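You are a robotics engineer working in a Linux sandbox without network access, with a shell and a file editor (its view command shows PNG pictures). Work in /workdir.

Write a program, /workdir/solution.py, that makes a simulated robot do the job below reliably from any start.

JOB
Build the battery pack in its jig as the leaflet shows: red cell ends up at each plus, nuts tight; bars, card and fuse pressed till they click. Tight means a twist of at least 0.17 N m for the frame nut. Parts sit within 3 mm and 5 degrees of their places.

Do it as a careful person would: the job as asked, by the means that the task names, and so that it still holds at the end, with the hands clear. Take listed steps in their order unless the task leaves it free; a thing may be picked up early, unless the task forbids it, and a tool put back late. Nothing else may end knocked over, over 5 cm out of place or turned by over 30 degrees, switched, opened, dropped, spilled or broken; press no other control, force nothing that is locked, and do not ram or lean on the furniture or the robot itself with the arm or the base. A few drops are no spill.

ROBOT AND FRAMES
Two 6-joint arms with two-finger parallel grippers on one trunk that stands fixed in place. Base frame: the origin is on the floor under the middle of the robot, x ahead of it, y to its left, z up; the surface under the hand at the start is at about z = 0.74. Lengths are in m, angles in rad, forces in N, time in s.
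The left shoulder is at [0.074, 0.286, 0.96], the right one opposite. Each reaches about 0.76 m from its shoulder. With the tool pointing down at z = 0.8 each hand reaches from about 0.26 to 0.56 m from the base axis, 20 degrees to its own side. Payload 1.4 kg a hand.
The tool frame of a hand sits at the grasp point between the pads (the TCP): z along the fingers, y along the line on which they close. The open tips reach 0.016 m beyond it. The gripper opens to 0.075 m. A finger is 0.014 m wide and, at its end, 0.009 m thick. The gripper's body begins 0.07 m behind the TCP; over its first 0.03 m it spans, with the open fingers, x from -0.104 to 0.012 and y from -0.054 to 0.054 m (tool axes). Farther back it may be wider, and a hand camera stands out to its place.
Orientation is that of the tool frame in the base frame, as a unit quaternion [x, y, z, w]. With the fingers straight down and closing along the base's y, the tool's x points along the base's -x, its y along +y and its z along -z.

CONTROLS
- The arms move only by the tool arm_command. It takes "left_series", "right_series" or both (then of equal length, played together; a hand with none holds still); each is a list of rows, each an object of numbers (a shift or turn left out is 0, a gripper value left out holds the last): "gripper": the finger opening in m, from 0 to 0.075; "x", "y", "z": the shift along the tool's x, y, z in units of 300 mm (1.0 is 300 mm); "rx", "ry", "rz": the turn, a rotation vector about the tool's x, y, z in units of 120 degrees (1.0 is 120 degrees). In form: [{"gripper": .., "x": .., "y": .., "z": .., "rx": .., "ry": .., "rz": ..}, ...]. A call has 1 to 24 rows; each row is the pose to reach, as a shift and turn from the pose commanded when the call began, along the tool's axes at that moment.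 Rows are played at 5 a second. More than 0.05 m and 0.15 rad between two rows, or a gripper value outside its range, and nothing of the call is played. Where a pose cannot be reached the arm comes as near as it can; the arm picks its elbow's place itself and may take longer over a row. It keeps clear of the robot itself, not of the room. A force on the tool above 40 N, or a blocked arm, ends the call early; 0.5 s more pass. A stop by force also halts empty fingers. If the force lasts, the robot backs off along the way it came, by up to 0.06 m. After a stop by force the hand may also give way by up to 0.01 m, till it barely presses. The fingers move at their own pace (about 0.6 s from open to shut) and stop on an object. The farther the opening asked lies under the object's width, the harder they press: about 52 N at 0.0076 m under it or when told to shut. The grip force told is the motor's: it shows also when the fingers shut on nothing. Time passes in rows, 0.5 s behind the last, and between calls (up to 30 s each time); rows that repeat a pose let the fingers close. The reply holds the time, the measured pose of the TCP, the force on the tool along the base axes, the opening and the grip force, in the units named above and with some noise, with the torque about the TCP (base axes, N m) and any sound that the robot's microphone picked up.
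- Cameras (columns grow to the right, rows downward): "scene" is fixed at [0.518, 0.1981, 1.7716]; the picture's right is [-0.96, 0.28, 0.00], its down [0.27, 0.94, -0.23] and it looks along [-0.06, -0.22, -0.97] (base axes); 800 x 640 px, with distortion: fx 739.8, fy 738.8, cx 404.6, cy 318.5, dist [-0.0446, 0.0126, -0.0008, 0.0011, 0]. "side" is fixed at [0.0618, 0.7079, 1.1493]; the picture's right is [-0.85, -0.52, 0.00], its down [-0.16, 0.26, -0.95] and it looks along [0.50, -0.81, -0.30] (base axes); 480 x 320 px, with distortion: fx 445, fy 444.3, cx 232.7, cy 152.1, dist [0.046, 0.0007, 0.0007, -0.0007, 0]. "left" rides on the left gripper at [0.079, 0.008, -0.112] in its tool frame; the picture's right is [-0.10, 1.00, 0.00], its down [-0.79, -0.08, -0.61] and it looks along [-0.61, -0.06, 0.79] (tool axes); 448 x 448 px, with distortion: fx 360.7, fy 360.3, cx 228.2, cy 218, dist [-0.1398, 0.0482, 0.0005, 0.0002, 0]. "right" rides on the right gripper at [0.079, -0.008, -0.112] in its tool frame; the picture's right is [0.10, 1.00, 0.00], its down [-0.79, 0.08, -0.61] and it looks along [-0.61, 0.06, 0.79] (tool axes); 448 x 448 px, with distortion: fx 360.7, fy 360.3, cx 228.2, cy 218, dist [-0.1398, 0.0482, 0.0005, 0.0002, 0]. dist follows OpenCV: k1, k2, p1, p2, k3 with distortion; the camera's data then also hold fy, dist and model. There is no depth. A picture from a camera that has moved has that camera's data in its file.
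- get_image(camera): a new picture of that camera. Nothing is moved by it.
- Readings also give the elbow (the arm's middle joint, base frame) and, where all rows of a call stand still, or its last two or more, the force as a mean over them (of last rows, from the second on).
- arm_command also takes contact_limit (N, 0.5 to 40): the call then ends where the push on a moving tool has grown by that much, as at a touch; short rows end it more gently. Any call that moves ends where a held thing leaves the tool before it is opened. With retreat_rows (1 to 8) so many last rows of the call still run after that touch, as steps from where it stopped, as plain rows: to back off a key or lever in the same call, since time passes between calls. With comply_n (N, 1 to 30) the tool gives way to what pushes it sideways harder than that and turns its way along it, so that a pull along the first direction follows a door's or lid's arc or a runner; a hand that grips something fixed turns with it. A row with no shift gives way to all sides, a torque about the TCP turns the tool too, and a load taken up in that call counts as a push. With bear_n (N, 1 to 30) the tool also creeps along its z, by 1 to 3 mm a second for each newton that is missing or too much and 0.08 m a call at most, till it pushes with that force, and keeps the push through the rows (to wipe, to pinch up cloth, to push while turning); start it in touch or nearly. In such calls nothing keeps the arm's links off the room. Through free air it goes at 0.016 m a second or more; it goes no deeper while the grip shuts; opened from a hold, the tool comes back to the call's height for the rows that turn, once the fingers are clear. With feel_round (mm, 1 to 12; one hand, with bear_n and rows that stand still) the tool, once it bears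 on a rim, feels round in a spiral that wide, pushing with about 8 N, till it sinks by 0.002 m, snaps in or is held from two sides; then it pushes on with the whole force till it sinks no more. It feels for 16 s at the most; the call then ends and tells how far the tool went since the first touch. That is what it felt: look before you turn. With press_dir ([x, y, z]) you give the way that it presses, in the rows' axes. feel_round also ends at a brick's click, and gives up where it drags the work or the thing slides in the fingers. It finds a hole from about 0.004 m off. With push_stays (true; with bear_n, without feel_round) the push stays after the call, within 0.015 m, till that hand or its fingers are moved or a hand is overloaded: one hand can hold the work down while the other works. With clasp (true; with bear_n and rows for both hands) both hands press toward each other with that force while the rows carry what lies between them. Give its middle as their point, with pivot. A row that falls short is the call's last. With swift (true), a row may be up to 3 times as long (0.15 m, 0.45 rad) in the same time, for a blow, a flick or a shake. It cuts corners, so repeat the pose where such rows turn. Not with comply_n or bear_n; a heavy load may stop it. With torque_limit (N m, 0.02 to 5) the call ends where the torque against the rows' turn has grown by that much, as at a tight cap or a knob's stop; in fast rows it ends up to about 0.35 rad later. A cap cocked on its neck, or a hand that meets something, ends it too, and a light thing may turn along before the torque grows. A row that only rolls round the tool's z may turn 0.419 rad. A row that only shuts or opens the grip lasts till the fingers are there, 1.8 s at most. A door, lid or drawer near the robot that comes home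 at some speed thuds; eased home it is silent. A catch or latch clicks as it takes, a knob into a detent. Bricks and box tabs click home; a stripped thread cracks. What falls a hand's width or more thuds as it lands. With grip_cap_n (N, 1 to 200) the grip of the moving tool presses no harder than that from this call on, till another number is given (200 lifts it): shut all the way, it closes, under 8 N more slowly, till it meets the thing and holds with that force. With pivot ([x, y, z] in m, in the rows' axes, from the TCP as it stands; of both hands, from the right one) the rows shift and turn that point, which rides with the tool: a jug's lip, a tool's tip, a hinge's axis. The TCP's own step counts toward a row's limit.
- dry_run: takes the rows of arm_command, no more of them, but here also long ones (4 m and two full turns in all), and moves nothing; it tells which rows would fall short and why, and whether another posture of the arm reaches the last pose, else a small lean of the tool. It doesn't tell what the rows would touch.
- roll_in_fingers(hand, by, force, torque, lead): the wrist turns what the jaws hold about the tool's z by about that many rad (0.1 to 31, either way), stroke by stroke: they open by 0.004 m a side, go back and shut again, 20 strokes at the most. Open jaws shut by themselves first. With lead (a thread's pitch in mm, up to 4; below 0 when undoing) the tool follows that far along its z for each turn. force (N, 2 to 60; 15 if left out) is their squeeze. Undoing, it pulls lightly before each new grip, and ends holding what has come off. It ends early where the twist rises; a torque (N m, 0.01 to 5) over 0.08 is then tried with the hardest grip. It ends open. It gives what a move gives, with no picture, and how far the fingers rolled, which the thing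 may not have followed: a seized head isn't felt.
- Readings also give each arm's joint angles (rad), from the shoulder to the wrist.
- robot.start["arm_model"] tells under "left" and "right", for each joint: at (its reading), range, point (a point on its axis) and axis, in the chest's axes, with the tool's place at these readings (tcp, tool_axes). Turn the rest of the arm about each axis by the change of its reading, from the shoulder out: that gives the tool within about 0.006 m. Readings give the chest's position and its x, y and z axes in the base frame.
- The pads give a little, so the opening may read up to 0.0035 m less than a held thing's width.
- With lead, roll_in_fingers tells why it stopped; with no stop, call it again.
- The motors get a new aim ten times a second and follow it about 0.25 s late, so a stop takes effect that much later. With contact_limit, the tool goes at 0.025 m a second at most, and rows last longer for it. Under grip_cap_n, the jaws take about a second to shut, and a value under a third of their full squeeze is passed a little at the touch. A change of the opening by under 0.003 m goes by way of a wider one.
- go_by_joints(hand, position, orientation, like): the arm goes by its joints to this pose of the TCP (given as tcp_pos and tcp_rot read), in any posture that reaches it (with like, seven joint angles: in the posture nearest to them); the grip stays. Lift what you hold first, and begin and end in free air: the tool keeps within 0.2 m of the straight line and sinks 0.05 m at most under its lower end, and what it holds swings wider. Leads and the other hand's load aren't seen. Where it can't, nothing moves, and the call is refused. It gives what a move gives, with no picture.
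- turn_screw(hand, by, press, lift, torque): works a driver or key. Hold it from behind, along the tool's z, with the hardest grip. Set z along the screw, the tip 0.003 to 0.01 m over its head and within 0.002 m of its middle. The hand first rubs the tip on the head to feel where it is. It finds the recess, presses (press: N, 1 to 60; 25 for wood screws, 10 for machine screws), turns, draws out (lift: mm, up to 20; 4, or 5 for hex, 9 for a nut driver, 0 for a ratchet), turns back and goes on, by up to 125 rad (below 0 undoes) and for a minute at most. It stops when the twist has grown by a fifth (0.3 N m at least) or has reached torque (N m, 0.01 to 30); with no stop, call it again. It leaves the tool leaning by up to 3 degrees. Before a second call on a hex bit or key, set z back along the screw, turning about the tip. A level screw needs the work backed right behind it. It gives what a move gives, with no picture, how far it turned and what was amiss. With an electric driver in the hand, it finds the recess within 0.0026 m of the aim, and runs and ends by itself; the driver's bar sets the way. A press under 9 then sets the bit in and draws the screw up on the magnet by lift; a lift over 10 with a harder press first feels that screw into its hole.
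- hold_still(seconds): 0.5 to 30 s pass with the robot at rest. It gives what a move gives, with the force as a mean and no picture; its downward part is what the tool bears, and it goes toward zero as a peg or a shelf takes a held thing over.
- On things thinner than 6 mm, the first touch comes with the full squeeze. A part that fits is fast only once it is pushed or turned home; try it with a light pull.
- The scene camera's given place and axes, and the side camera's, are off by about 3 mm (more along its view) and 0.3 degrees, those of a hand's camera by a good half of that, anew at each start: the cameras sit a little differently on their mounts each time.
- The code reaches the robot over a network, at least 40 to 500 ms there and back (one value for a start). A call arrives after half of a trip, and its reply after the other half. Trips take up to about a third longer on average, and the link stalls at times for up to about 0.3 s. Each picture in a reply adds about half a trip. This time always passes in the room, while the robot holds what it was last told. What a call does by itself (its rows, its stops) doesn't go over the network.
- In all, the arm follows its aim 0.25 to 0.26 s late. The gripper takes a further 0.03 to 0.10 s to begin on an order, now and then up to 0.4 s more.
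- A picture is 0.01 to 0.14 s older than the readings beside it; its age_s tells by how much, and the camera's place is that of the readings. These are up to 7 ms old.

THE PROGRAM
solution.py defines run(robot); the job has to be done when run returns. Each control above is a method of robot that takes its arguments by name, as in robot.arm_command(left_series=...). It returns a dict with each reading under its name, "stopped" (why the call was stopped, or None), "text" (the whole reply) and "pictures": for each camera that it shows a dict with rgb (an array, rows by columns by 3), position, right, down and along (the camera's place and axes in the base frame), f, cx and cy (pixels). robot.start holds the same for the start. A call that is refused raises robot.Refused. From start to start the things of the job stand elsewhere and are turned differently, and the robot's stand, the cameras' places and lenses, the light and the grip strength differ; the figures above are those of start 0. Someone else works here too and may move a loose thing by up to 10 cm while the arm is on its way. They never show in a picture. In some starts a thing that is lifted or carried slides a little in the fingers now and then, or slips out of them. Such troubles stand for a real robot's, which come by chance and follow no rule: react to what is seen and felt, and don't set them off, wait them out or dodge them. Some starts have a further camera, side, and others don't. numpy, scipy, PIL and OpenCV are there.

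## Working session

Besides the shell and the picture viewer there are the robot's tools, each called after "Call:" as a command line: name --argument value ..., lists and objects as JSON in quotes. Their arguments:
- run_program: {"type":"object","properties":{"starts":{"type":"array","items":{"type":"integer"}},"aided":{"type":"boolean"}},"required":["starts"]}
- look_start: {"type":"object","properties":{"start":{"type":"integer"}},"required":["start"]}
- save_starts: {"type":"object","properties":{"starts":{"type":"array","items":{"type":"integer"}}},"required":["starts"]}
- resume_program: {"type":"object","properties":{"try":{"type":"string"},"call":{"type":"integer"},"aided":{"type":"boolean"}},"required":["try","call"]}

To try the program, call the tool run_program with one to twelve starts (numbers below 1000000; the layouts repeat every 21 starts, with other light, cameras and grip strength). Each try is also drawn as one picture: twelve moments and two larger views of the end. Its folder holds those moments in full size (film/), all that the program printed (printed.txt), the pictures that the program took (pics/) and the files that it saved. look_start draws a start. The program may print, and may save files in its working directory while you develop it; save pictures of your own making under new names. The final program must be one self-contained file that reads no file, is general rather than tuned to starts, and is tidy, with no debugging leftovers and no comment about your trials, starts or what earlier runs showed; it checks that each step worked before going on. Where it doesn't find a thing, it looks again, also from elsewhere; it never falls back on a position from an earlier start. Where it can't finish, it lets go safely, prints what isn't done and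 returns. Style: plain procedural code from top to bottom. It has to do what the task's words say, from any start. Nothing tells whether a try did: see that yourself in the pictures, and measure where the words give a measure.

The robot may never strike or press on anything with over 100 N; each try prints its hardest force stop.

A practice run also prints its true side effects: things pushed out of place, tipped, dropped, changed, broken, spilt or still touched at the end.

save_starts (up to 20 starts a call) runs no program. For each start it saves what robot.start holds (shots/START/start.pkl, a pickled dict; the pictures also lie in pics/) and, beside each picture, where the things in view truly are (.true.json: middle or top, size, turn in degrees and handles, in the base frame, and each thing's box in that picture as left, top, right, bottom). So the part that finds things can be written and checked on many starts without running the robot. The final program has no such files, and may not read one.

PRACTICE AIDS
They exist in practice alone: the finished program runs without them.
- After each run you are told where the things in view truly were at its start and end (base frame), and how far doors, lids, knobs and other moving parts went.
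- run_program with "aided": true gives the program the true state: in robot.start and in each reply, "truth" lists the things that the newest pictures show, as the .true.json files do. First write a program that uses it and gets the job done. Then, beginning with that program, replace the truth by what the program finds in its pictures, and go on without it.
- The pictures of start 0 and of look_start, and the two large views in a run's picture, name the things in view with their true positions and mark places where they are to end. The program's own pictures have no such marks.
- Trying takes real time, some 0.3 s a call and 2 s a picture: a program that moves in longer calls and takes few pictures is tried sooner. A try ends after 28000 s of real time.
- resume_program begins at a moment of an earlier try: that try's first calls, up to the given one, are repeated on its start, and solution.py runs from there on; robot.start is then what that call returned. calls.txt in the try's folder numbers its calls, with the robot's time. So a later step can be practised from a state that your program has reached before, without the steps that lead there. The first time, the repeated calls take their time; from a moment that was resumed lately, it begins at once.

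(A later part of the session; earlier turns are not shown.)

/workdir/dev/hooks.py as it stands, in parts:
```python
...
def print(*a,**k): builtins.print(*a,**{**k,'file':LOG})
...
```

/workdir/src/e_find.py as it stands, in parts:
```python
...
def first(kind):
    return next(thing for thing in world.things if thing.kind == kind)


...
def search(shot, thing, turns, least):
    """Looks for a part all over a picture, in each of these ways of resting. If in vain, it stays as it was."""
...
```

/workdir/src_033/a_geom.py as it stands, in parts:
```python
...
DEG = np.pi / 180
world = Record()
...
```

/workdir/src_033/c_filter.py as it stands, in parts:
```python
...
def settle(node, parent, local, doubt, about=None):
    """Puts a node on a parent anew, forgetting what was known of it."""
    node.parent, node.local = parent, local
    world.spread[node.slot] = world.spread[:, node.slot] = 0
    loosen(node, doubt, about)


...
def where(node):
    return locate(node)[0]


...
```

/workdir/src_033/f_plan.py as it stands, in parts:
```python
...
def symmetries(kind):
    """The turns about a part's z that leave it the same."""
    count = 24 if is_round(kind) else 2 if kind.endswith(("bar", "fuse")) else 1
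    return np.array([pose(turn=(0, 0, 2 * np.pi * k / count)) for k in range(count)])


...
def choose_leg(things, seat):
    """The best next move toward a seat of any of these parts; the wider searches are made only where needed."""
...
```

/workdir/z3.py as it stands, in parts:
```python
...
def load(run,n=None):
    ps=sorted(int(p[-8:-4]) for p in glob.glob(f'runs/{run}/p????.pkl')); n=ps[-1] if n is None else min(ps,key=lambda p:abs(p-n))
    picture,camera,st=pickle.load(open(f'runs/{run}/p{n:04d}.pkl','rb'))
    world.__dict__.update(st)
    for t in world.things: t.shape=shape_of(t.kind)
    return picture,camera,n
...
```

```bash
cd /workdir && cat > y4.py <<'E'
import glob,re
for f in sorted(glob.glob('runs/03[0-3]_start*/log.txt')+glob.glob('runs/029_start*/log.txt')):
    L=open(f).read().split('\n'); k=int(f.split('start')[1].split('/')[0])
    idx=[i for i,l in enumerate(L) if l.startswith('PICK') and 'fuse' in l and 'to holder' in l]
    if not idx: continue
    i=idx[0]; m=re.search(r'(w\d+) to holder lean (\S+) fuse (\w+) .*pitch (\S+)',L[i]); ev=[]
    for l in L[i+1:]:
        if 'AIM' in l: ev.append('A')
        elif 'lower fuse' in l: ev.append('%s'%re.findall(r'-> \[\S+ \S+ (\S+)\]',l)[0])
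        elif 'SLID' in l: ev.append('slid')
        elif l.startswith('THUMB'): ev.append('T')
        elif l.startswith('TROUBLE'): ev.append('!')
        elif l.startswith('PICK'): ev.append('P')
        elif "'bear_n': 20" in l: ev.append('b20'+('(reach)' if 'reach' in l else ''))
        elif l.startswith('SEAT'): ev.append('OK')
        if 'heard' in l and 'snap' in l: ev.append('snap')
    print(f[5:17],'L%2d'%(k%21),*m.groups(),' '.join(ev)[:110])
E
python y4.py | sort -k6,6 -k4,4
```

```text
033_start313 L19 w28 -0.17 right -15/75 A 8.6 T snap OK
033_start309 L15 w28 0.00 right -20/70 A 6.7 b20 snap OK
033_start312 L18 w28 0.00 right -20/70 A 11.5 A 11.5 A 9.0 slid b20(reach) snap OK
031_start185 L17 w28 0.00 right -25/64 A 12.0 7.8 A 10.3 7.3 A 12.5 11.7 A 12.9 11.6 A 12.1 11.7 A 12.7 11.4 A 12.7 11.5 A 11.7 9.4 A 11.4 11.5 A 12.
029_start139 L13 w29 0.00 right -25/65 A 11.1 A 11.6 A 10.9 A 11.5 A 10.2 A 11.1 A slid 11.8 A 11.3 A 12.0 A 6.1 slid b20(reach) snap OK
030_start160 L13 w29 0.00 right -25/65 A 9.7 A 8.8 snap OK
031_start181 L13 w28 0.00 right -25/65 A 12.3 10.6 A 10.1 10.8 A 11.9 11.0 A 12.1 5.3 A 12.5 6.1 b20(reach) snap OK
032_start304 L10 w28 0.00 left -25/65 A 6.6 b20(reach) snap OK
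033_start306 L12 w28 0.00 right -25/65 A 11.0 A 5.3 b20 snap OK
033_start307 L13 w28 0.00 right -25/65 A 6.5 b20(reach) snap OK
033_start314 L20 w28 0.00 right -25/65 A slid 5.8 b20(reach) snap OK
031_start287 L14 w9 0.28 right 10/10 ! P A 7.7 7.5 A 11.2 11.8 A 11.8 7.3 A 11.2 11.4 T ! ! T ! T snap OK
030_start224 L14 w8 0.28 right 5/4 A slid 14.6 A 14.7 A 14.9 A 16.1 A 15.5 A 11.4 A ! A ! A slid 10.4 A 14.7 A 15.4 A 15.2 A
033_start308 L14 w9 0.17 right 5/5 A 9.3 slid T snap OK
030_start161 L14 w8 0.28 right 5/5 A 12.4 slid A 15.0 A 15.0 A ! 9.1 P A slid 14.6 A ! ! ! ! ! !
031_start245 L14 w9 0.28 right 5/5 A 13.5 12.5 A 11.9 11.8 A 12.2 11.9 A 12.3 7.2 T snap OK
031_start266 L14 w9 0.28 right 5/5 ! ! ! P ! ! ! P ! ! ! P ! ! ! P ! ! ! P ! ! ! P ! ! !
032_start305 L11 w28 0.00 right 50/-40 A 8.8 b20(reach) T ! T snap OK
033_start326 L11 w28 0.00 right 50/-40 A slid ! slid 5.5 P A 8.9 T ! T snap OK
033_start310 L16 w28 0.00 right 55/-35 A slid 9.8 b20(reach) P ! P ! P ! T ! P ! T ! P ! ! P A ! A ! A ! ! P !
031_start172 L 4 w28 0.00 left -25/64 A 12.2 4.0 A 6.5 3.6 A 9.5 9.1 A 20.5 19.8 A 14.3
032_start297 L 3 w28 0.00 left 50/-40 A 5.6 b20(reach) snap OK
029_start130 L 4 w29 0.00 left -25/65 A slid 11.8 A 10.9 A 10.7 A 11.1 A 10.9 A 6.6 b20 snap OK
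030_start151 L 4 w29 0.00 left -25/65 A 9.2 A 8.4 snap OK
031_start168 L 0 w28 0.00 right -20/69 A 12.7 8.2 A 12.1 7.5 A 12.8 7.1 A 13.9 8.5 b20(reach) T snap OK
032_start295 L 1 w28 0.00 right -25/65 A 6.7 b20(reach) snap OK
032_start299 L 5 w28 0.27 right -10/80 A 8.1 P A 7.5 b20(reach) T ! T snap OK
032_start300 L 6 w28 0.00 right -25/65 A 6.5 b20(reach) snap OK
032_start303 L 9 w28 0.00 right -25/65 A 7.0 b20(reach) snap OK
033_start320 L 5 w28 0.27 right -10/80 A 7.9 P A 5.6 T ! T snap OK
029_start126 L 0 w29 0.28 right -5/85 A ! ! ! P ! P ! P ! P ! P ! P ! P ! P ! P ! P ! P ! P ! P ! P ! P ! P
029_start127 L 1 w29 0.00 right -25/65 A 11.3 A 6.2 b20(reach) snap OK
029_start128 L 2 w29 0.00 right 50/-40 A slid 10.8 A slid ! 0.6 P ! P A 3.7 b20 snap OK
029_start131 L 5 w29 0.28 right -10/80 ! P ! P ! P ! P ! P ! P ! P ! P ! P ! P ! P ! P ! P ! P ! P ! P ! P !
029_start135 L 9 w29 0.00 right -25/65 A 6.6 slid b20(reach)
030_start147 L 0 w29 0.00 right -20/70 A 11.1 A 8.0 slid A 8.7 snap OK
029_start134 L 8 w8 -0.28 right 5/5 A 8.9 A 9.5 A 12.6 A 9.7 A 12.2 A 13.2 A 13.3 A slid ! ! ! P ! P ! P ! P ! P ! P ! P ! P ! P ! P ! P ! P ! P !
030_start155 L 8 w8 -0.28 right 10/10 A 9.6 A 9.0 A 15.7 A slid ! 8.3 P A 12.3 A 11.6 A 12.4 A 12.1 A 8.0 T snap OK
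030_start176 L 8 w8 -0.28 right 5/5 A 17.3 A ! A slid 1.8 P A 12.1 A 11.3 A slid 11.5 A 11.1 A 10.7 A 5.2 T snap OK
030_start197 L 8 w8 -0.28 right 0/-2 A 12.6 A 12.2 A 11.9 A 12.1 A 11.9 A 11.4 A 11.2 A 11.2 A
030_start218 L 8 w8 -0.28 right 10/8 A slid ! ! !
031_start260 L 8 w9 -0.28 right 5/5 A slid 11.5 11.0 A 10.2 6.8 A ! A slid 8.3 2.8 P A 12.2 12.0 A 12.2 12.3 A 12.1 11.7 A 11.9 11.0 A 11.7 11.3 A
031_start281 L 8 w9 -0.28 right 10/9 A 8.9 7.9 A 12.9 13.0 A 15.3 14.4 A 15.8 14.6 A 15.6 11.2 A
032_start302 L 8 w9 -0.17 right 5/5 A 8.4 T ! T ! T ! T ! ! P ! P ! P ! P ! P ! P ! P ! ! P ! ! P !
033_start323 L 8 w9 -0.17 right 5/5 A 12.6 A 13.8 A 14.0 A ! A -0.3 P A 15.0 A ! A 3.7 P A 13.9 A 13.9 A 13.9 A 14.0 A 14.0 A 14.1 ! A ! A ! P A 1
```

```bash
cd /workdir && cat p1.py; cat z3.py; ls shots | head -30
```

```text
from lib import *
pit=lambda M:round(np.arctan2(-M[2,0],-M[2,2])/DEG)
yaw=lambda M:round(np.arctan2(M[0,1],M[1,1])/-DEG)
only=os.environ.get('ONLY')
for k in map(int,sys.argv[1:]):
    world.__dict__.update(pickle.load(open(f'v/w{k}.pkl','rb'))); world.seats=leaflet_steps()
    for a in world.arms: a.failures=[]
    done=[]; out=[]; t0=time.time()
    for s in world.seats:
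        c=[t for t in known(*done) if t.kind==s.kind]
        if not c: out.append(s.kind+' MISSING'); continue
        t=c[0]
        for n in range(7 if not only or s.kind in only else 0):
            p=choose_leg(c,s)
            if p:
                t=p.thing; H=where(p.spot.base)@p.spot.held@p.grip
                if p.cost>6 or p.spot.short or only: out.append(f"{s.kind} {''.join('LR'[l[1]] for l in p.legs)} {p.cost:.0f} w{p.width:.0f} p{pit(where(t)@p.grip)}/{pit(H)} y{yaw(H)} {p.spot.base.kind[:6]}{' lean%.0f'%(offset(p.spot.local,p.spot.held)[4]*57) if p.spot.short else ''}")
                settle(t,p.spot.base,p.spot.local,np.zeros(6))
                if p.spot.base.kind==s.base:
                    if p.spot.short:
                        try: a,tool=plan_press(t); M=where(t)@tool; out.append(f'thumb {a.name} p{pit(M)} y{yaw(M)}')
                        except Trouble as e: out.append(str(e))
                    break
                continue
            f=plan_fetch(t)
            if f:
                M=where(t)@f.grip; a=f.arm; print('fetch',t.kind,where(t)[:2,3].round(),a.name,f.roll,pit(M),yaw(M),apply(f.grip,PADS))
                keep=t.parent,t.local; settle(t,a,np.linalg.inv(f.grip),np.zeros(6)); a.held=t; t.width=f.width; r=a.read; a.read=reading_for(a,M)
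                sp=spare_spot(a); a.held=None; a.read=r; settle(t,sp.base,sp.local,np.zeros(6)); out.append(f'FETCH {t.kind} {where(t)[:3,3].round()}'); continue
            w=plan_drag(t)
            if not w: out.append('UNREACHABLE '+t.kind); break
            arm,tool,shift=w.arm,w.tool,w.shift; out.append('pressed' if w.pressed else 'pushed')
            M=where(t)@tool; out.append(f'DRAG {s.kind} {where(t)[:2,3].round()} a{np.arctan2(where(t)[1,1],where(t)[0,1])/DEG:.0f} {arm.name} {shift[:2].round()} p{pit(M)} y{yaw(M)}'); t.local=pose(shift)@t.local
        done.append(t); settle(t,first(s.base),s.local,np.zeros(6))
    print(k,where(first('jig'))[:2,3].round(),f'{time.time()-t0:.0f}s',' | '.join(out),flush=True)
from lib import *
def load(run,n=None):
    ps=sorted(int(p[-8:-4]) for p in glob.glob(f'runs/{run}/p????.pkl')); n=ps[-1] if n is None else min(ps,key=lambda p:abs(p-n))
    picture,camera,st=pickle.load(open(f'runs/{run}/p{n:04d}.pkl','rb'))
    world.__dict__.update(st)
    for t in world.things: t.shape=shape_of(t.kind)
    return picture,camera,n
if __name__=='__main__':
    for a in sys.argv[2:]:
        print(load(sys.argv[1],int(a))[2])
        for t in world.things: print('  ',t.kind,t.found,t.parent.kind,where(t)[:3,3].round(),round(where(t)[2,2],2),t.seen,t.misses,len(t.not_at))
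0
1
10
11
12
13
14
15
16
17
18
19
2
3
4
5
6
7
8
9
```

```bash
cd /workdir && cat > y5.py <<'E'
from z3 import *
import lib,re
pit=lambda M:round(np.arctan2(-M[2,0],-M[2,2])/DEG)
yaw=lambda M:round(np.arctan2(M[0,1],M[1,1])/-DEG)
_sa=lib.station_at
PEN=[0]
def sa(thing,spot,room,toll=np.inf):
    stop=_sa(thing,spot,room,toll)
    if spot.depth:
        tools=(stop.place@symmetries(thing.kind))[:,None]@thing.grips.tools
        stop.costs+=PEN[0]*(tools[...,2,0]>0.3)
    return stop
lib.station_at=sa
for run in sys.argv[1:]:
    L=open(f'runs/{run}/log.txt').read().split('\n'); i=next(i for i,l in enumerate(L) if l.startswith('PICK') and 'fuse' in l)
    n=next(int(l.split()[0]) for l in L[i:] if re.match(r'\s+\d+ ',l))-1
    for PEN[0] in 0,12,100:
        load(run,n); s=world.seats[-1]; t=first('fuse'); out=[]
        for _ in range(4):
            p=choose_leg([t],s)
            if not p: out.append('none'); break
            H=where(p.spot.base)@p.spot.held@p.grip
            out.append(f"{p.arm.name} {p.cost:.0f} w{p.width:.0f} p{pit(where(t)@p.grip)}/{pit(H)} y{yaw(H)} {p.spot.base.kind[:6]} lean {p.spot.lean}")
            settle(t,p.spot.base,p.spot.local,np.zeros(6))
            if p.spot.base.kind==s.base: break
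        print(run,int(run.split('start')[1])%21,where(first('jig'))[:2,3].round(),PEN[0],' | '.join(out),flush=True)
E
export OMP_NUM_THREADS=1; (python y5.py 033_start310 033_start326 033_start320 > o1.txt 2>&1 &); python y5.py 032_start297 029_start128 033_start313 > o2.txt 2>&1; sleep 8; cat o1.txt o2.txt
```

```text
033_start310 16 [366.  78.] 0 left 21 w28 p0/0 y45 node lean 0 | right 11 w28 p55/-35 y180 holder lean 0
033_start310 16 [366.  78.] 12 left 22 w28 p0/0 y-75 node lean 0 | left 12 w28 p-25/65 y0 holder lean 0
033_start310 16 [366.  78.] 100 left 22 w28 p0/0 y-75 node lean 0 | left 12 w28 p-25/65 y0 holder lean 0
033_start326 11 [368. -30.] 0 right 22 w28 p5/5 y-90 node lean 0 | right 11 w28 p50/-40 y180 holder lean 0
033_start326 11 [368. -30.] 12 right 34 w28 p5/5 y-90 node lean 0 | right 23 w28 p50/-40 y180 holder lean 0
033_start326 11 [368. -30.] 100 right 43 w28 p10/10 y-60 node lean 0 | right 33 w28 p-25/55 y0 card r lean 0.17 | right 15 w28 p60/60 y0 holder lean 0
033_start320 5 [371. -92.] 0 right 24 w28 p-10/64 y0 holder lean 0.27
033_start320 5 [371. -92.] 12 right 24 w28 p-10/64 y0 holder lean 0.27
033_start320 5 [371. -92.] 100 right 24 w28 p-10/64 y0 holder lean 0.27
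032_start297 3 [359. -81.] 0 right 25 w28 p45/45 y30 node lean 0 | left 10 w28 p50/-40 y-180 holder lean 0
032_start297 3 [359. -81.] 12 right 31 w28 p45/45 y-90 node lean 0 | right 15 w28 p-15/65 y0 holder lean 0.17
032_start297 3 [359. -81.] 100 right 31 w28 p45/45 y-90 node lean 0 | right 15 w28 p-15/65 y0 holder lean 0.17
029_start128 2 [367.  49.] 0 right 9 w28 p50/-40 y-179 holder lean 0
029_start128 2 [367.  49.] 12 right 21 w28 p50/-40 y-179 holder lean 0
029_start128 2 [367.  49.] 100 right 23 w28 p5/5 y0 node lean 0 | left 14 w28 p-25/65 y1 holder lean 0
033_start313 19 [365. -80.] 0 right 24 w28 p5/5 y-90 node lean 0 | right 16 w28 p-15/65 y-1 holder lean 0.17
033_start313 19 [365. -80.] 12 right 24 w28 p5/5 y-90 node lean 0 | right 16 w28 p-15/65 y-1 holder lean 0.17
033_start313 19 [365. -80.] 100 right 24 w28 p5/5 y-90 node lean 0 | right 16 w28 p-15/65 y-1 holder lean 0.17
```

```bash
cd /workdir && grep -h "PICK.*card .*to\|PICK.*to holder.* card" runs/03[23]_start*/log.txt | grep -o "w[0-9]* to holder lean [^ ]* card\|pitch [-0-9/]*" | paste - - | sort | uniq -c; grep -n "DRAG\|FETCH" runs/03[23]_start*/log.txt runs/029_start*/log.txt | cut -c1-200
```

```text
      2 w6 to holder lean -0.16 card	pitch 5/5
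      1 w6 to holder lean -0.16 card	pitch 6/5
      1 w60 to holder lean 0.00 card	pitch 39/40
      1 w60 to holder lean 0.00 card	pitch 42/45
      2 w60 to holder lean 0.00 card	pitch 43/45
      4 w60 to holder lean 0.00 card	pitch 44/45
      1 w60 to holder lean 0.00 card	pitch 45/45
      4 w60 to holder lean 0.00 card	pitch 49/50
      3 w60 to holder lean 0.00 card	pitch 59/60
      1 w60 to holder lean 0.00 card	pitch 64/65
runs/032_start294/log.txt:399:DRAG True frame left [639.9 101.0 740.5] shift [-128.0 0.0 0.0] z [ 0.6  -0.22 -0.77] x [-0.72  0.26 -0.64]
runs/032_start294/log.txt:418:DRAG True frame left [628.5 95.6 755.6] shift [23.0 -0.4 0.0] z [ 0.6  -0.22 -0.77] x [-0.72  0.26 -0.64]
runs/032_start294/log.txt:434:DRAG True frame left [627.1 101.2 740.5] shift [-128.0 0.0 0.0] z [ 0.47 -0.17 -0.87] x [-0.81  0.3  -0.5 ]
runs/032_start295/log.txt:786:FETCH red bar 0.12
runs/032_start298/log.txt:147:FETCH plus cell 0.12
runs/032_start298/log.txt:166:FETCH plus cell 0.12
runs/032_start298/log.txt:185:FETCH plus cell 0.12
runs/032_start298/log.txt:206:FETCH plus cell 0.12
runs/032_start298/log.txt:225:FETCH plus cell 0.12
runs/032_start298/log.txt:243:FETCH plus cell 0.12
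runs/032_start298/log.txt:262:FETCH plus cell 0.12
runs/032_start298/log.txt:282:FETCH plus cell 0.12
runs/032_start298/log.txt:301:FETCH plus cell 0.12
runs/032_start298/log.txt:321:FETCH plus cell 0.12
runs/032_start298/log.txt:340:FETCH plus cell 0.12
runs/032_start298/log.txt:359:FETCH plus cell 0.12
runs/032_start298/log.txt:382:FETCH plus cell 0.12
runs/032_start298/log.txt:404:FETCH plus cell 0.12
runs/032_start298/log.txt:422:FETCH plus cell 0.12
runs/032_start298/log.txt:444:FETCH plus cell 0.12
runs/032_start298/log.txt:464:FETCH plus cell 0.12
runs/032_start298/log.txt:483:FETCH plus cell 0.12
runs/032_start299/log.txt:659:FETCH yellow bar 0.12
runs/032_start300/log.txt:272:DRAG True frame left [606.0 19.9 742.6] shift [-106.9 64.1 0.0] z [ 0.32 -0.56 -0.77] x [-0.38  0.66 -0.64]
runs/032_start301/log.txt:338:FETCH frame 0.12
runs/032_start302/log.txt:1069:FETCH fuse 0.32
runs/032_start305/log.txt:347:FETCH frame 0.12
runs/033_start309/log.txt:380:DRAG True frame left [622.7 174.0 735.6] shift [-128.0 0.0 0.0] z [ 0.38 -0.32 -0.87] x [-0.66  0.56 -0.5 ]
runs/033_start310/log.txt:1046:FETCH fuse 0
runs/033_start310/log.txt:1154:FETCH fuse 0
runs/033_start311/log.txt:714:DRAG False yellow bar right [569.5 -249.5 738.7] shift [21.3 127.9 0.0] z [ 0.5   0.   -0.87] x [-0.87 -0.   -0.5 ]
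runs/033_start311/log.txt:728:FETCH yellow bar 0.12
runs/033_start311/log.txt:735:DRAG False yellow bar right [571.0 -126.2 738.8] shift [0.0 128.0 0.0] z [ 0.5   0.06 -0.87] x [-0.86 -0.1  -0.5 ]
runs/033_start311/log.txt:762:DRAG False yellow bar right [569.8 -45.3 738.7] shift [0.0 88.0 0.0] z [ 0.5   0.01 -0.87] x [-0.87 -0.01 -0.5 ]
runs/033_start311/log.txt:777:FETCH yellow bar 0.32
runs/033_start311/log.txt:795:FETCH yellow bar 0.22
runs/033_start311/log.txt:803:DRAG True yellow bar right [564.2 23.0 746.6] shift [-22.9 -1.6 -0.0] z [ 0.56  0.32 -0.77] x [-0.66 -0.38 -0.64]
runs/033_start311/log.txt:819:DRAG True yellow bar left [571.9 33.2 746.3] shift [-22.9 -1.6 -0.0] z [ 0.63 -0.11 -0.77] x [-0.75  0.13 -0.64]
runs/033_start311/log.txt:835:DRAG True yellow bar right [575.2 30.6 746.4] shift [-23.0 -1.1 -0.0] z [ 0.56  0.32 -0.77] x [-0.66 -0.38 -0.64]
runs/033_start311/log.txt:851:DRAG True yellow bar left [582.5 35.0 746.2] shift [-22.9 -1.6 -0.0] z [ 0.63  0.11 -0.77] x [-0.75 -0.13 -0.64]
runs/033_start311/log.txt:866:DRAG True yellow bar right [584.9 33.9 746.2] shift [-22.9 -2.3 -0.0] z [ 0.56  0.32 -0.77] x [-0.66 -0.38 -0.64]
runs/033_start311/log.txt:881:DRAG True yellow bar right [593.5 41.7 746.1] shift [-22.9 -2.2 -0.0] z [ 0.66  0.38 -0.64] x [-0.56 -0.32 -0.77]
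runs/033_start311/log.txt:898:DRAG True yellow bar left [591.9 42.3 746.1] shift [-22.9 -1.9 0.0] z [ 0.75  0.13 -0.64] x [-0.63 -0.11 -0.77]
runs/033_start311/log.txt:915:DRAG True yellow bar left [581.3 37.0 746.2] shift [-22.8 -3.2 0.0] z [ 0.63  0.11 -0.77] x [-0.75 -0.13 -0.64]
runs/033_start311/log.txt:931:DRAG True yellow bar right [584.5 33.7 746.2] shift [-22.8 -3.2 0.0] z [ 0.56  0.32 -0.77] x [-0.66 -0.38 -0.64]
runs/033_start311/log.txt:946:DRAG True yellow bar left [592.3 43.0 746.0] shift [-22.8 -3.4 -0.0] z [ 0.75  0.13 -0.64] x [-0.63 -0.11 -0.77]
runs/033_start311/log.txt:964:DRAG True yellow bar left [582.2 35.6 746.1] shift [-22.8 -3.3 -0.0] z [ 0.63  0.11 -0.77] x [-0.75 -0.13 -0.64]
runs/033_start314/log.txt:757:DRAG True fuse left [617.5 -28.8 741.2] shift [-106.9 64.1 0.0] z [ 0.32 -0.56 -0.77] x [-0.38  0.66 -0.64]
runs/033_start314/log.txt:775:DRAG True fuse left [612.9 -23.6 741.3] shift [-106.9 64.1 0.0] z [ 0.32 -0.56 -0.77] x [-0.38  0.66 -0.64]
runs/033_start314/log.txt:792:DRAG True fuse left [603.8 -25.4 741.3] shift [-106.2 85.0 0.0] z [ 0.32 -0.38 -0.87] x [-0.56  0.66 -0.5 ]
runs/033_start326/log.txt:341:FETCH frame 0.12
runs/029_start126/log.txt:320:DRAG True frame left [637.4 83.3 735.0] shift [-128.0 0.0 0.0] z [ 0.47 -0.17 -0.87] x [-0.81  0.3  -0.5 ]
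runs/029_start127/log.txt:775:FETCH red bar 0.12
runs/029_start133/log.txt:482:DRAG True frame right [460.8 -5.7 763.8] shift [20.4 -8.8 0.0] z [ 0. -0. -1.] x [-0.94  0.34 -0.  ]
runs/029_start133/log.txt:489:DRAG True frame right [469.6 -10.0 757.1] shift [11.1 -5.8 -0.0] z [-0.06  0.34 -0.94] x [-0.16  0.93  0.34]
runs/029_start133/log.txt:503:DRAG True frame right [479.3 -5.6 757.2] shift [11.1 -5.8 -0.0] z [ 0.26  0.72 -0.64] x [-0.22 -0.6  -0.77]
runs/029_start135/log.txt:165:DRAG True plus cell left [591.2 70.3 750.4] shift [-106.2 85.0 0.0] z [ 0.32 -0.56 -0.77] x [-0.38  0.66 -0.64]
runs/029_start135/log.txt:186:DRAG True plus cell left [582.4 79.0 750.4] shift [-85.7 85.7 0.0] z [ 0.22 -0.6  -0.77] x [-0.26  0.72 -0.64]
runs/029_start137/log.txt:478:FETCH frame 0.12
runs/029_start137/log.txt:492:FETCH frame 0.12
runs/029_start137/log.txt:499:FETCH frame 0.12
runs/029_start137/log.txt:506:FETCH frame 0.12
```

```bash
cd /workdir && n=$(grep -n "SEAT blue" runs/033_start311/log.txt | cut -d: -f1); tail -n +$n runs/033_start311/log.txt | sed -e "s/; the commanded pose.*//; s/'press_dir.*}//; s/stopped in row.*asked/TOUCH/" | cut -c1-200 | head -150
```

```text
SEAT blue 65 real 2165
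DRAG False yellow bar right [569.5 -249.5 738.7] shift [21.3 127.9 0.0] z [ 0.5   0.   -0.87] x [-0.87 -0.   -0.5 ]
  605 t1140 arm_ r n11 d[201.8 -266.8 -78.9] got[198.3 -268.4 -77.5] F[-4.7 0.7 0.0] gap0.0  
  606 look r hand [0.2 0.7 -0.1 -0.0 0.2 0.1] 
  607 t1143 arm_ r n4 d[2.6 0.4 -21.4] got[4.0 -0.4 -19.1] F[-2.2 0.0 0.1] gap0.0  
  608 look r hand [-0.2 0.5 -0.0 0.0 0.1 -0.0] 
  609 t1145 arm_ r n4 d[-1.4 0.5 -22.4] got[0.1 0.6 -23.3] F[-3.6 0.1 0.6] gap0.0  
  610 t1146 arm_ r n2 d[-1.6 0.1 0.9] got[-2.1 0.2 -1.6] F[2.0 -0.2 -0.5] gap0.0  
  611 t1147 arm_ r n2 d[0.5 -0.1 2.5] got[1.2 0.2 3.5] F[3.2 0.4 -1.4] gap0.0  
  612 t1152 arm_ r n24 d[20.2 114.4 1.7] got[21.1 116.0 4.3] F[-4.2 -1.6 0.9] gap0.0 {'contact_limit': 12} 
  613 t1154 arm_ r n4 d[2.4 14.3 0.3] got[2.6 13.2 1.3] F[-3.5 0.0 0.5] gap0.0 {'contact_limit': 12} 
  614 t1155 arm_ r n2 d[-0.8 -5.0 -0.0] got[-2.3 -4.0 -2.2] F[1.8 1.1 -0.2] gap0.0  
  615 t1156 arm_ r n3 d[0.1 -0.3 25.0] got[-0.1 -0.8 23.1] F[-1.3 -0.2 -1.4] gap0.0  
  616 look r hand [0.5 0.2 1.5 0.0 0.0 -0.0] yellow bar!! 0.40/0.36
   search yellow bar 1.05 None [(np.float64(1.04), '[586.2 -157.4 746.6]', np.float64(0.0)), (np.float64(1.0), '[576.0 -172.0 738.7]', np.float64(1.0))]
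FETCH yellow bar 0.12
  618 t1168 arm_ r n14 d[-1.6 55.6 18.1] got[0.0 54.7 21.1] F[-6.3 -0.9 0.3] gap0.0  
  619 t1170 arm_ r n3 d[0.0 0.0 -0.0] got[-1.0 -0.2 -2.1] F[2.6 1.3 -0.9] gap27.1  
  620 look r hand [-1.9 0.9 0.8 -0.2 -0.0 -0.1] yellow bar 0.60/0.60[-19.1 -0.6 0.1 -0.1 0.0 6.5]
TROUBLE the yellow bar is not where it was
CLEAR HANDS
  621 t1172 arm_ r n4 d[0.1 -0.4 40.0] got[-1.1 0.1 38.3] F[5.6 2.0 -0.5] gap27.1  
DRAG False yellow bar right [571.0 -126.2 738.8] shift [0.0 128.0 0.0] z [ 0.5   0.06 -0.87] x [-0.86 -0.1  -0.5 ]
  623 t1184 arm_ r n13 d[-14.2 -55.8 -43.6] got[-15.2 -56.5 -42.3] F[4.3 0.2 -0.5] gap27.1  
  624 t1186 arm_ r n3 d[0.0 0.0 0.0] got[0.3 -0.4 0.0] F[-0.3 -0.1 -1.3] gap0.2  
  625 look r hand [0.9 -1.1 -0.1 0.1 0.2 0.1] 
  626 t1188 arm_ r n4 d[0.8 3.7 -20.7] got[1.2 4.6 -18.0] F[-3.5 -1.0 1.2] gap0.2  
  627 look r hand [-0.5 -0.9 -0.7 0.1 0.1 0.1] 
  628 t1190 arm_ r n4 d[-0.7 -0.0 -23.5] got[3.5 0.1 -21.2] F[-0.8 0.1 2.9] gap0.2  
  629 t1191 arm_ r n2 d[-4.4 -0.7 -2.1] got[0.6 -0.4 -0.7] F[-2.1 -0.9 1.1] gap0.2  
  630 t1192 arm_ r n2 d[-5.0 -0.3 -1.4] got[-1.2 0.6 0.6] F[-1.0 0.2 1.0] gap0.2  
  631 t1193 arm_ r n2 d[-3.8 -0.9 -2.0] got[-0.3 0.7 -0.3] F[-0.3 0.0 1.4] gap0.2  
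  632 t1199 arm_ r n24 d[0.6 119.3 2.5] got[-0.3 115.0 1.3] F[-2.5 -3.3 2.0] gap0.2 {'contact_limit': 12} 
  633 t1200 arm_ r n3 d[0.1 9.9 0.0] got[-0.4 10.3 0.7] F[-0.7 -5.2 1.3] gap0.2 {'contact_limit': 12} 
  634 t1201 arm_ r n2 d[0.0 -5.1 -0.0] got[0.8 -1.3 -0.5] F[4.9 2.0 3.9] gap0.2  
  635 t1202 arm_ r n3 d[0.1 -0.4 25.0] got[-9.8 -3.0 15.3] F[4.9 2.3 -1.1] gap0.2  
  636 look r hand [-0.5 -2.8 -0.0 0.2 0.1 0.1] 
   search yellow bar 1.05 None []
PICK w16 to holder lean 0.00 yellow bar left at[570.5 -2.4 738.8] cost 8.2 legs 1 pitch 50/50 pad[0.0 28.0 17.5]
  638 t1214 arm_ r n20 d[-377.8 -461.1 203.5] got[-376.8 -464.3 207.5] F[2.3 -2.0 0.7] gap0.2  
  639 t1219 arm_ l n21 d[362.3 -486.2 -175.6] got[363.6 -486.1 -176.2] F[3.5 -0.6 -0.6] gap21.5  
  640 t1220 arm_ l n3 d[-0.0 0.0 0.0] got[0.7 0.4 0.1] F[-2.6 1.3 0.2] gap29.7  
  641 look l hand [-1.8 -0.4 1.5 0.2 -0.1 0.1] yellow bar!! 0.38/0.36
LOSE yellow bar [570.5 -2.4 738.8]
TROUBLE the yellow bar is not where it was
CLEAR HANDS
  642 t1222 arm_ l n4 d[-0.2 0.3 39.9] got[-1.6 1.9 36.6] F[-0.4 -0.2 -1.8] gap29.7  
  644 t1228 arm_ l n21 d[-362.4 485.4 140.9] got[-360.1 488.2 140.6] F[1.5 2.4 0.7] gap29.7  
   search yellow bar 1.25 True [(np.float64(1.34), '[570.0 -46.0 738.7]', np.float64(1.0)), (np.float64(1.31), '[570.4 -46.3 742.5]', np.float64(1.0))]
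DRAG False yellow bar right [569.8 -45.3 738.7] shift [0.0 88.0 0.0] z [ 0.5   0.01 -0.87] x [-0.87 -0.01 -0.5 ]
  647 t1265 arm_ r n18 d[379.5 421.5 -184.1] got[378.6 424.1 -180.2] F[-4.2 -2.7 0.0] gap0.2  
  648 look r hand [-0.6 -0.5 -0.8 0.1 0.1 0.1] yellow bar 0.80/0.65[-2.3 0.2 -0.0 0.0 -0.0 -0.6]
   search yellow bar 1.05 True [(np.float64(0.97), '[582.2 -44.6 746.6]', np.float64(0.0)), (np.float64(0.78), '[582.2 -44.6 750.6]', np.float64(0.0))]
  649 t1275 arm_ r n4 d[-2.2 -1.7 -24.8] got[-1.4 -0.5 -24.2] F[-0.3 -0.2 0.9] gap0.2  
  650 look r hand [-0.5 -1.4 -0.0 0.0 0.1 0.2] 
  651 t1277 arm_ r n4 d[-1.3 0.2 -20.5] got[0.2 0.2 -19.3] F[-0.4 -0.7 1.5] gap0.2  
  652 t1278 arm_ r n2 d[-1.3 -0.4 -1.1] got[1.6 0.1 -1.7] F[3.3 1.3 0.7] gap0.2  
  653 t1279 arm_ r n2 d[-2.8 -0.7 0.7] got[-0.3 0.3 0.5] F[1.8 0.1 -1.2] gap0.2  
  654 t1280 arm_ r n2 d[-2.5 -1.0 0.2] got[-0.8 -0.3 1.1] F[6.2 2.1 -0.1] gap0.2  
  655 t1285 arm_ r n19 d[0.2 88.7 2.5] got[-1.8 81.8 2.9] F[-3.0 -4.4 1.9] gap0.2 {'contact_limit': 12} 
  656 t1286 arm_ r n2 d[0.1 -5.1 -0.1] got[1.9 -0.9 -1.3] F[7.5 3.7 0.4] gap0.2  
  657 t1287 arm_ r n3 d[0.1 -0.4 25.0] got[-5.9 -2.4 19.8] F[0.9 0.9 -1.0] gap0.2  
  658 look r hand [-0.4 -1.6 1.5 0.1 0.1 0.1] 
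   search yellow bar 1.05 True [(np.float64(1.05), '[581.3 31.6 740.9]', np.float64(0.8)), (np.float64(1.02), '[581.3 45.6 740.9]', np.float64(0.8))]
FETCH yellow bar 0.32
  660 t1307 arm_ r n21 d[-372.9 -500.4 199.3] got[-373.3 -502.0 198.3] F[1.9 -2.2 0.1] gap0.2  
  661 t1311 arm_ l n19 d[361.7 -489.3 -181.0] got[360.1 -488.3 -183.5] F[2.3 -2.1 1.0] gap29.7  
  662 t1313 arm_ l n3 d[0.0 0.0 0.0] got[1.8 0.0 0.7] F[-3.5 2.6 0.3] gap25.6  
  663 look l hand [-1.0 -0.6 0.1 0.3 0.0 -0.2] yellow bar 0.57/0.41[-2.9 -1.1 2.5 0.6 0.0 0.8]
   search yellow bar 1.05 True [(np.float64(1.05), '[572.0 30.0 738.7]', np.float64(1.0)), (np.float64(1.01), '[570.0 4.0 738.7]', np.float64(1.0))]
  664 t1321 arm_ l n3 d[-4.7 -3.5 -18.5] got[-4.2 -3.4 -17.6] F[-4.8 1.4 0.1] gap25.6  
  665 look l hand [-1.0 -0.8 -0.8 0.1 0.0 -0.1] yellow bar 0.62/0.61[-0.0 -0.9 0.0 -0.1 0.0 -0.1]
  666 t1323 arm_ l n4 d[-0.9 -1.9 -21.8] got[-1.1 -1.7 -21.9] F[-2.9 2.0 1.7] gap25.6  
  667 t1324 arm_ l n3 d[-0.0 0.0 -0.0] got[4.7 -1.6 1.8] F[-0.2 0.4 0.8] gap11.6  
  668 t1326 arm_ l n3 d[-0.0 -0.0 0.0] got[3.1 -0.7 2.2] F[4.3 -2.3 2.5] gap25.6  
LOSE yellow bar [580.0 29.8 740.8]
TROUBLE the fingers missed the yellow bar
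CLEAR HANDS
  669 t1327 arm_ l n4 d[-0.0 0.4 39.9] got[-5.0 4.2 32.8] F[0.8 -0.5 -1.3] gap25.7  
  671 t1332 arm_ l n19 d[-359.6 488.8 185.8] got[-359.2 490.1 187.3] F[2.2 4.1 -0.1] gap25.7  
   search yellow bar 1.25 None [(np.float64(1.07), '[576.0 16.0 738.7]', np.float64(1.0)), (np.float64(0.93), '[586.2 16.6 746.6]', np.float64(0.0))]
   search yellow bar 1 True [(np.float64(1.07), '[576.0 16.0 738.7]', np.float64(1.0)), (np.float64(0.93), '[586.2 16.6 746.6]', np.float64(0.0))]
FETCH yellow bar 0.22
  674 t1370 arm_ r n23 d[382.8 548.8 -178.3] got[382.8 550.3 -168.9] F[0.7 0.3 0.3] gap0.2  
  675 t1371 arm_ r n3 d[0.0 -0.0 0.0] got[-0.4 0.1 -1.4] F[-0.8 -0.2 -0.2] gap31.9  
  676 look r hand [1.2 0.3 1.3 -0.1 0.1 0.1] yellow bar 0.54/0.44[-0.5 -1.4 0.0 -0.0 0.0 -0.7]
   search yellow bar 1.05 True [(np.float64(1.09), '[563.8 23.4 746.6]', np.float64(0.0)), (np.float64(0.98), '[565.8 11.4 746.6]', np.float64(0.0))]
TROUBLE the yellow bar is not where it was
CLEAR HANDS
  677 t1388 arm_ r n4 d[0.1 -0.6 40.0] got[0.8 0.5 38.9] F[-4.2 -2.1 -0.5] gap31.9  
DRAG True yellow bar right [564.2 23.0 746.6] shift [-22.9 -1.6 -0.0] z [ 0.56  0.32 -0.77] x [-0.66 -0.38 -0.64]
  679 t1394 arm_ r n10 d[-1.9 -5.9 -34.2] got[-4.1 -6.4 -35.8] F[-0.3 -1.1 -0.3] gap31.9  
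  680 t1396 arm_ r n3 d[0.0 0.0 0.0] got[-0.1 0.1 -0.5] F[3.5 2.4 -0.3] gap0.0  
  681 look r hand [0.3 -1.9 0.0 0.2 0.1 0.1] yellow bar 0.60/0.75[0.0 4.8 1.0 -0.4 -0.0 0.0]
   search yellow bar 1.05 True [(np.float64(1.06), '[564.9 27.9 746.6]', np.float64(0.0)), (np.float64(1.06), '[563.8 27.4 746.6]', np.float64(0.0))]
  682 t1409 arm_ r n4 d[1.9 7.9 -18.4] got[2.5 7.5 -13.5] F[-1.7 -2.5 0.9] gap0.0  
  683 t1410 arm_ r n2 d[-0.5 0.1 -4.9] got[-0.8 -0.3 -5.6] F[-4.8 -3.7 1.6] gap0.0  
  684 look r hand [-0.8 -0.6 -0.4 0.1 -0.2 0.1] 
  685 t1412 arm_ r n3 d[-0.3 1.0 -17.0] got[-0.1 0.7 -16.4] F[-3.0 -3.1 0.5] gap0.0  
  686 t1413 arm_ r n7 d[-0.0 0.1 -7.8] got[1.9 0.6 -3.0] F[0.1 0.8 -0.2] gap0.0 {'contact_limit': 5} TOUCH
  687 t1415 arm_ r n4 d[0.0 0.0 -4.8] got[0.4 0.9 -0.8] F[-3.1 -2.3 3.0] gap0.0 {'contact_limit': 7} 
  688 t1420 arm_ r n24 d[-22.7 -1.7 -0.2] got[-2.6 8.8 -2.1] F[3.5 1.6 7.2] gap0.0 {'bear_n': 6,  
  689 t1422 arm_ r n4 d[11.7 6.4 15.3] got[1.7 1.2 1.2] F[-0.1 -0.5 3.2] gap0.0  
  690 t1423 arm_ r n3 d[0.2 -0.4 24.9] got[-8.1 -5.8 13.0] F[1.0 -0.2 -1.1] gap0.0  
  691 look r hand [0.1 -1.9 1.8 0.1 -0.2 0.1] yellow bar 0.56/0.50[0.1 -7.9 5.6 0.6 -0.1 -0.0]
   search yellow bar 1.05 None [(np.float64(0.91), '[571.9 33.2 746.3]', np.float64(0.0)), (np.float64(0.89), '[571.8 31.4 746.6]', np.float64(0.0))]
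DRAG True yellow bar left [571.9 33.2 746.3] shift [-22.9 -1.6 -0.0] z [ 0.63 -0.11 -0.77] x [-0.75  0.13 -0.64]
  693 t1443 arm_ r n23 d[-375.6 -555.8 197.0] got[-374.8 -556.9 195.7] F[2.2 -2.1 0.9] gap0.0  
  694 t1448 arm_ l n21 d[373.3 -484.2 -176.2] got[373.7 -484.9 -172.4] F[0.0 1.3 1.7] gap25.7  
  695 t1450 arm_ l n3 d[0.0 0.0 0.0] got[-0.2 0.5 -1.5] F[-0.7 -0.2 1.1] gap0.0  
  696 look l hand [-0.0 -1.3 0.2 0.2 0.0 0.1] yellow bar 0.79/0.76[-0.0 -0.1 -1.0 0.1 -0.0 -0.1]
   search yellow bar 1.05 True [(np.float64(1.26), '[570.9 33.0 746.4]', np.float64(0.0)), (np.float64(1.24), '[569.8 33.4 746.6]', np.float64(0.0))]
  697 t1460 arm_ l n4 d[-1.1 1.1 -22.1] got[-1.8 1.0 -22.5] F[-4.1 1.6 0.3] gap0.0  
  698 look l hand [-0.3 -0.4 0.4 0.1 -0.1 0.0] 
  699 t1462 arm_ l n3 d[0.2 0.1 -16.6] got[-0.4 0.8 -15.9] F[1.1 0.3 1.5] gap0.0  
  700 t1462 arm_ l n7 d[0.0 -0.1 -8.0] got[-1.8 -0.8 -2.8] F[3.1 -1.4 -0.8] gap0.0 {'contact_limit': 5} TOUCH
  701 t1464 arm_ l n5 d[0.0 -0.0 -5.2] got[1.4 -0.2 -1.0] F[-3.4 1.6 1.2] gap0.0 {'contact_limit': 7} 
  702 t1470 arm_ l n24 d[-23.0 -1.9 -0.3] got[-0.6 -11.0 -4.0] F[2.2 -0.8 7.4] gap0.0 {'bear_n': 6,  
  703 t1471 arm_ l n3 d[10.6 -4.9 12.7] got[0.1 -0.7 1.6] F[-1.4 1.0 2.9] gap0.0  
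  704 t1472 arm_ l n3 d[0.0 0.3 24.9] got[-9.0 4.2 12.1] F[2.9 -0.5 -1.6] gap0.0  
  705 look l hand [0.5 1.1 1.4 -0.2 0.2 0.0] yellow bar 0.69/0.50[0.0 9.0 5.8 0.8 -0.0 -0.0]
   search yellow bar 1.05 None [(np.float64(0.99), '[575.2 30.6 746.4]', np.float64(0.0)), (np.float64(0.91), '[577.8 -16.6 746.7]', np.float64(0.0))]
DRAG True yellow bar right [575.2 30.6 746.4] shift [-23.0 -1.1 -0.0] z [ 0.56  0.32 -0.77] x [-0.66 -0.38 -0.64]
  707 t1493 arm_ l n21 d[-363.3 491.0 204.2] got[-364.3 493.9 201.4] F[1.2 2.2 0.4] gap0.0  
  708 t1499 arm_ r n23 d[392.6 551.6 -166.2] got[392.6 552.2 -163.2] F[-0.6 0.3 1.1] gap0.0  
  709 look r hand [-0.7 0.0 -0.6 0.0 -0.1 0.0] yellow bar 0.65/0.75[0.0 0.1 1.6 -1.7 -0.0 0.1]
   search yellow bar 1.05 True [(np.float64(1.11), '[576.8 30.8 746.4]', np.float64(0.0)), (np.float64(1.11), '[575.8 29.4 746.7]', np.float64(0.0))]
  710 t1513 arm_ r n4 d[1.6 0.0 -24.2] got[0.9 0.2 -25.7] F[-3.8 -2.0 0.3] gap0.0  
  711 look r hand [0.1 0.7 0.4 -0.1 0.1 -0.0] 
  712 t1515 arm_ r n3 d[0.9 -0.6 -14.9] got[0.9 -1.2 -12.9] F[-1.0 -1.3 0.4] gap0.0  
  713 t1516 arm_ r n2 d[-0.1 0.8 -2.0] got[-0.1 0.4 -2.9] F[-4.6 -2.1 0.6] gap0.0  
  714 t1518 arm_ r n7 d[0.0 0.1 -7.8] got[1.2 2.0 -1.5] F[0.9 0.0 0.2] gap0.0 {'contact_limit': 5} TOUCH
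  715 t1518 arm_ r n5 d[0.0 0.1 -6.3] got[0.3 -1.1 0.0] F[3.7 2.4 0.7] gap0.0 {'contact_limit': 7} TOUCH
  716 t1524 arm_ r n24 d[-22.7 -1.2 -0.2] got[-2.6 8.7 -3.5] F[3.3 1.4 7.6] gap0.0 {'bear_n': 6,  
  717 t1525 arm_ r n4 d[12.0 6.3 15.8] got[0.6 -0.1 1.8] F[1.2 0.3 2.9] gap0.0  
  718 t1527 arm_ r n3 d[0.2 -0.4 24.9] got[-6.2 -4.0 13.2] F[1.4 0.4 -1.2] gap0.0  
  719 look r hand [0.5 -2.0 1.4 0.3 -0.1 0.1] yellow bar 0.61/0.50[0.1 -5.0 5.5 0.7 0.1 0.0]
   search yellow bar 1.05 None [(np.float64(0.93), '[582.5 35.0 746.2]', np.float64(0.0)), (np.float64(0.92), '[581.8 33.4 746.7]', np.float64(0.0))]
DRAG True yellow bar left [582.5 35.0 746.2] shift [-22.9 -1.6 -0.0] z [ 0.63  0.11 -0.77] x [-0.75 -0.13 -0.64]
  721 t1548 arm_ r n23 d[-387.7 -556.0 196.7] got[-386.8 -555.6 198.8] F[-0.2 -0.9 -0.1] gap0.0  
  722 t1553 arm_ l n21 d[385.1 -485.2 -172.3] got[384.9 -485.4 -169.8] F[0.6 -0.4 0.9] gap0.0  
  723 look l hand [-0.4 0.2 0.7 0.2 -0.0 0.1] yellow bar 0.71/0.77[-0.0 0.2 -0.5 -1.0 -0.0 -0.0]
   search yellow bar 1.05 True [(np.float64(1.19), '[581.9 35.2 746.2]', np.float64(0.0)), (np.float64(0.9), '[608.0 44.0 755.2]', np.float64(-1.0))]
  724 t1563 arm_ l n4 d[-1.0 0.0 -22.2] got[-2.2 -0.1 -24.0] F[0.6 0.0 0.1] gap0.0  
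  725 look l hand [-0.7 0.6 0.6 0.0 0.0 -0.0] 
  726 t1565 arm_ l n3 d[0.2 -0.9 -15.1] got[-0.2 -1.1 -14.6] F[-1.4 2.1 1.0] gap0.0  
  727 t1566 arm_ l n7 d[-0.0 -0.1 -8.0] got[0.1 -0.3 -3.9] F[3.4 -1.4 1.0] gap0.0 {'contact_limit': 5} TOUCH
  728 t1568 arm_ l n4 d[-0.0 -0.0 -4.2] got[1.5 -0.6 1.5] F[-2.5 3.4 0.3] gap0.0 {'contact_limit': 7} TOUCH
  729 t1573 arm_ l n24 d[-22.9 -1.9 -0.4] got[-5.1 -5.2 -5.6] F[2.5 -1.1 7.8] gap0.0 {'bear_n': 6,  
  730 t1574 arm_ l n3 d[10.9 -4.7 12.1] got[0.1 -0.3 1.8] F[-2.1 2.1 2.1] gap0.0  
```

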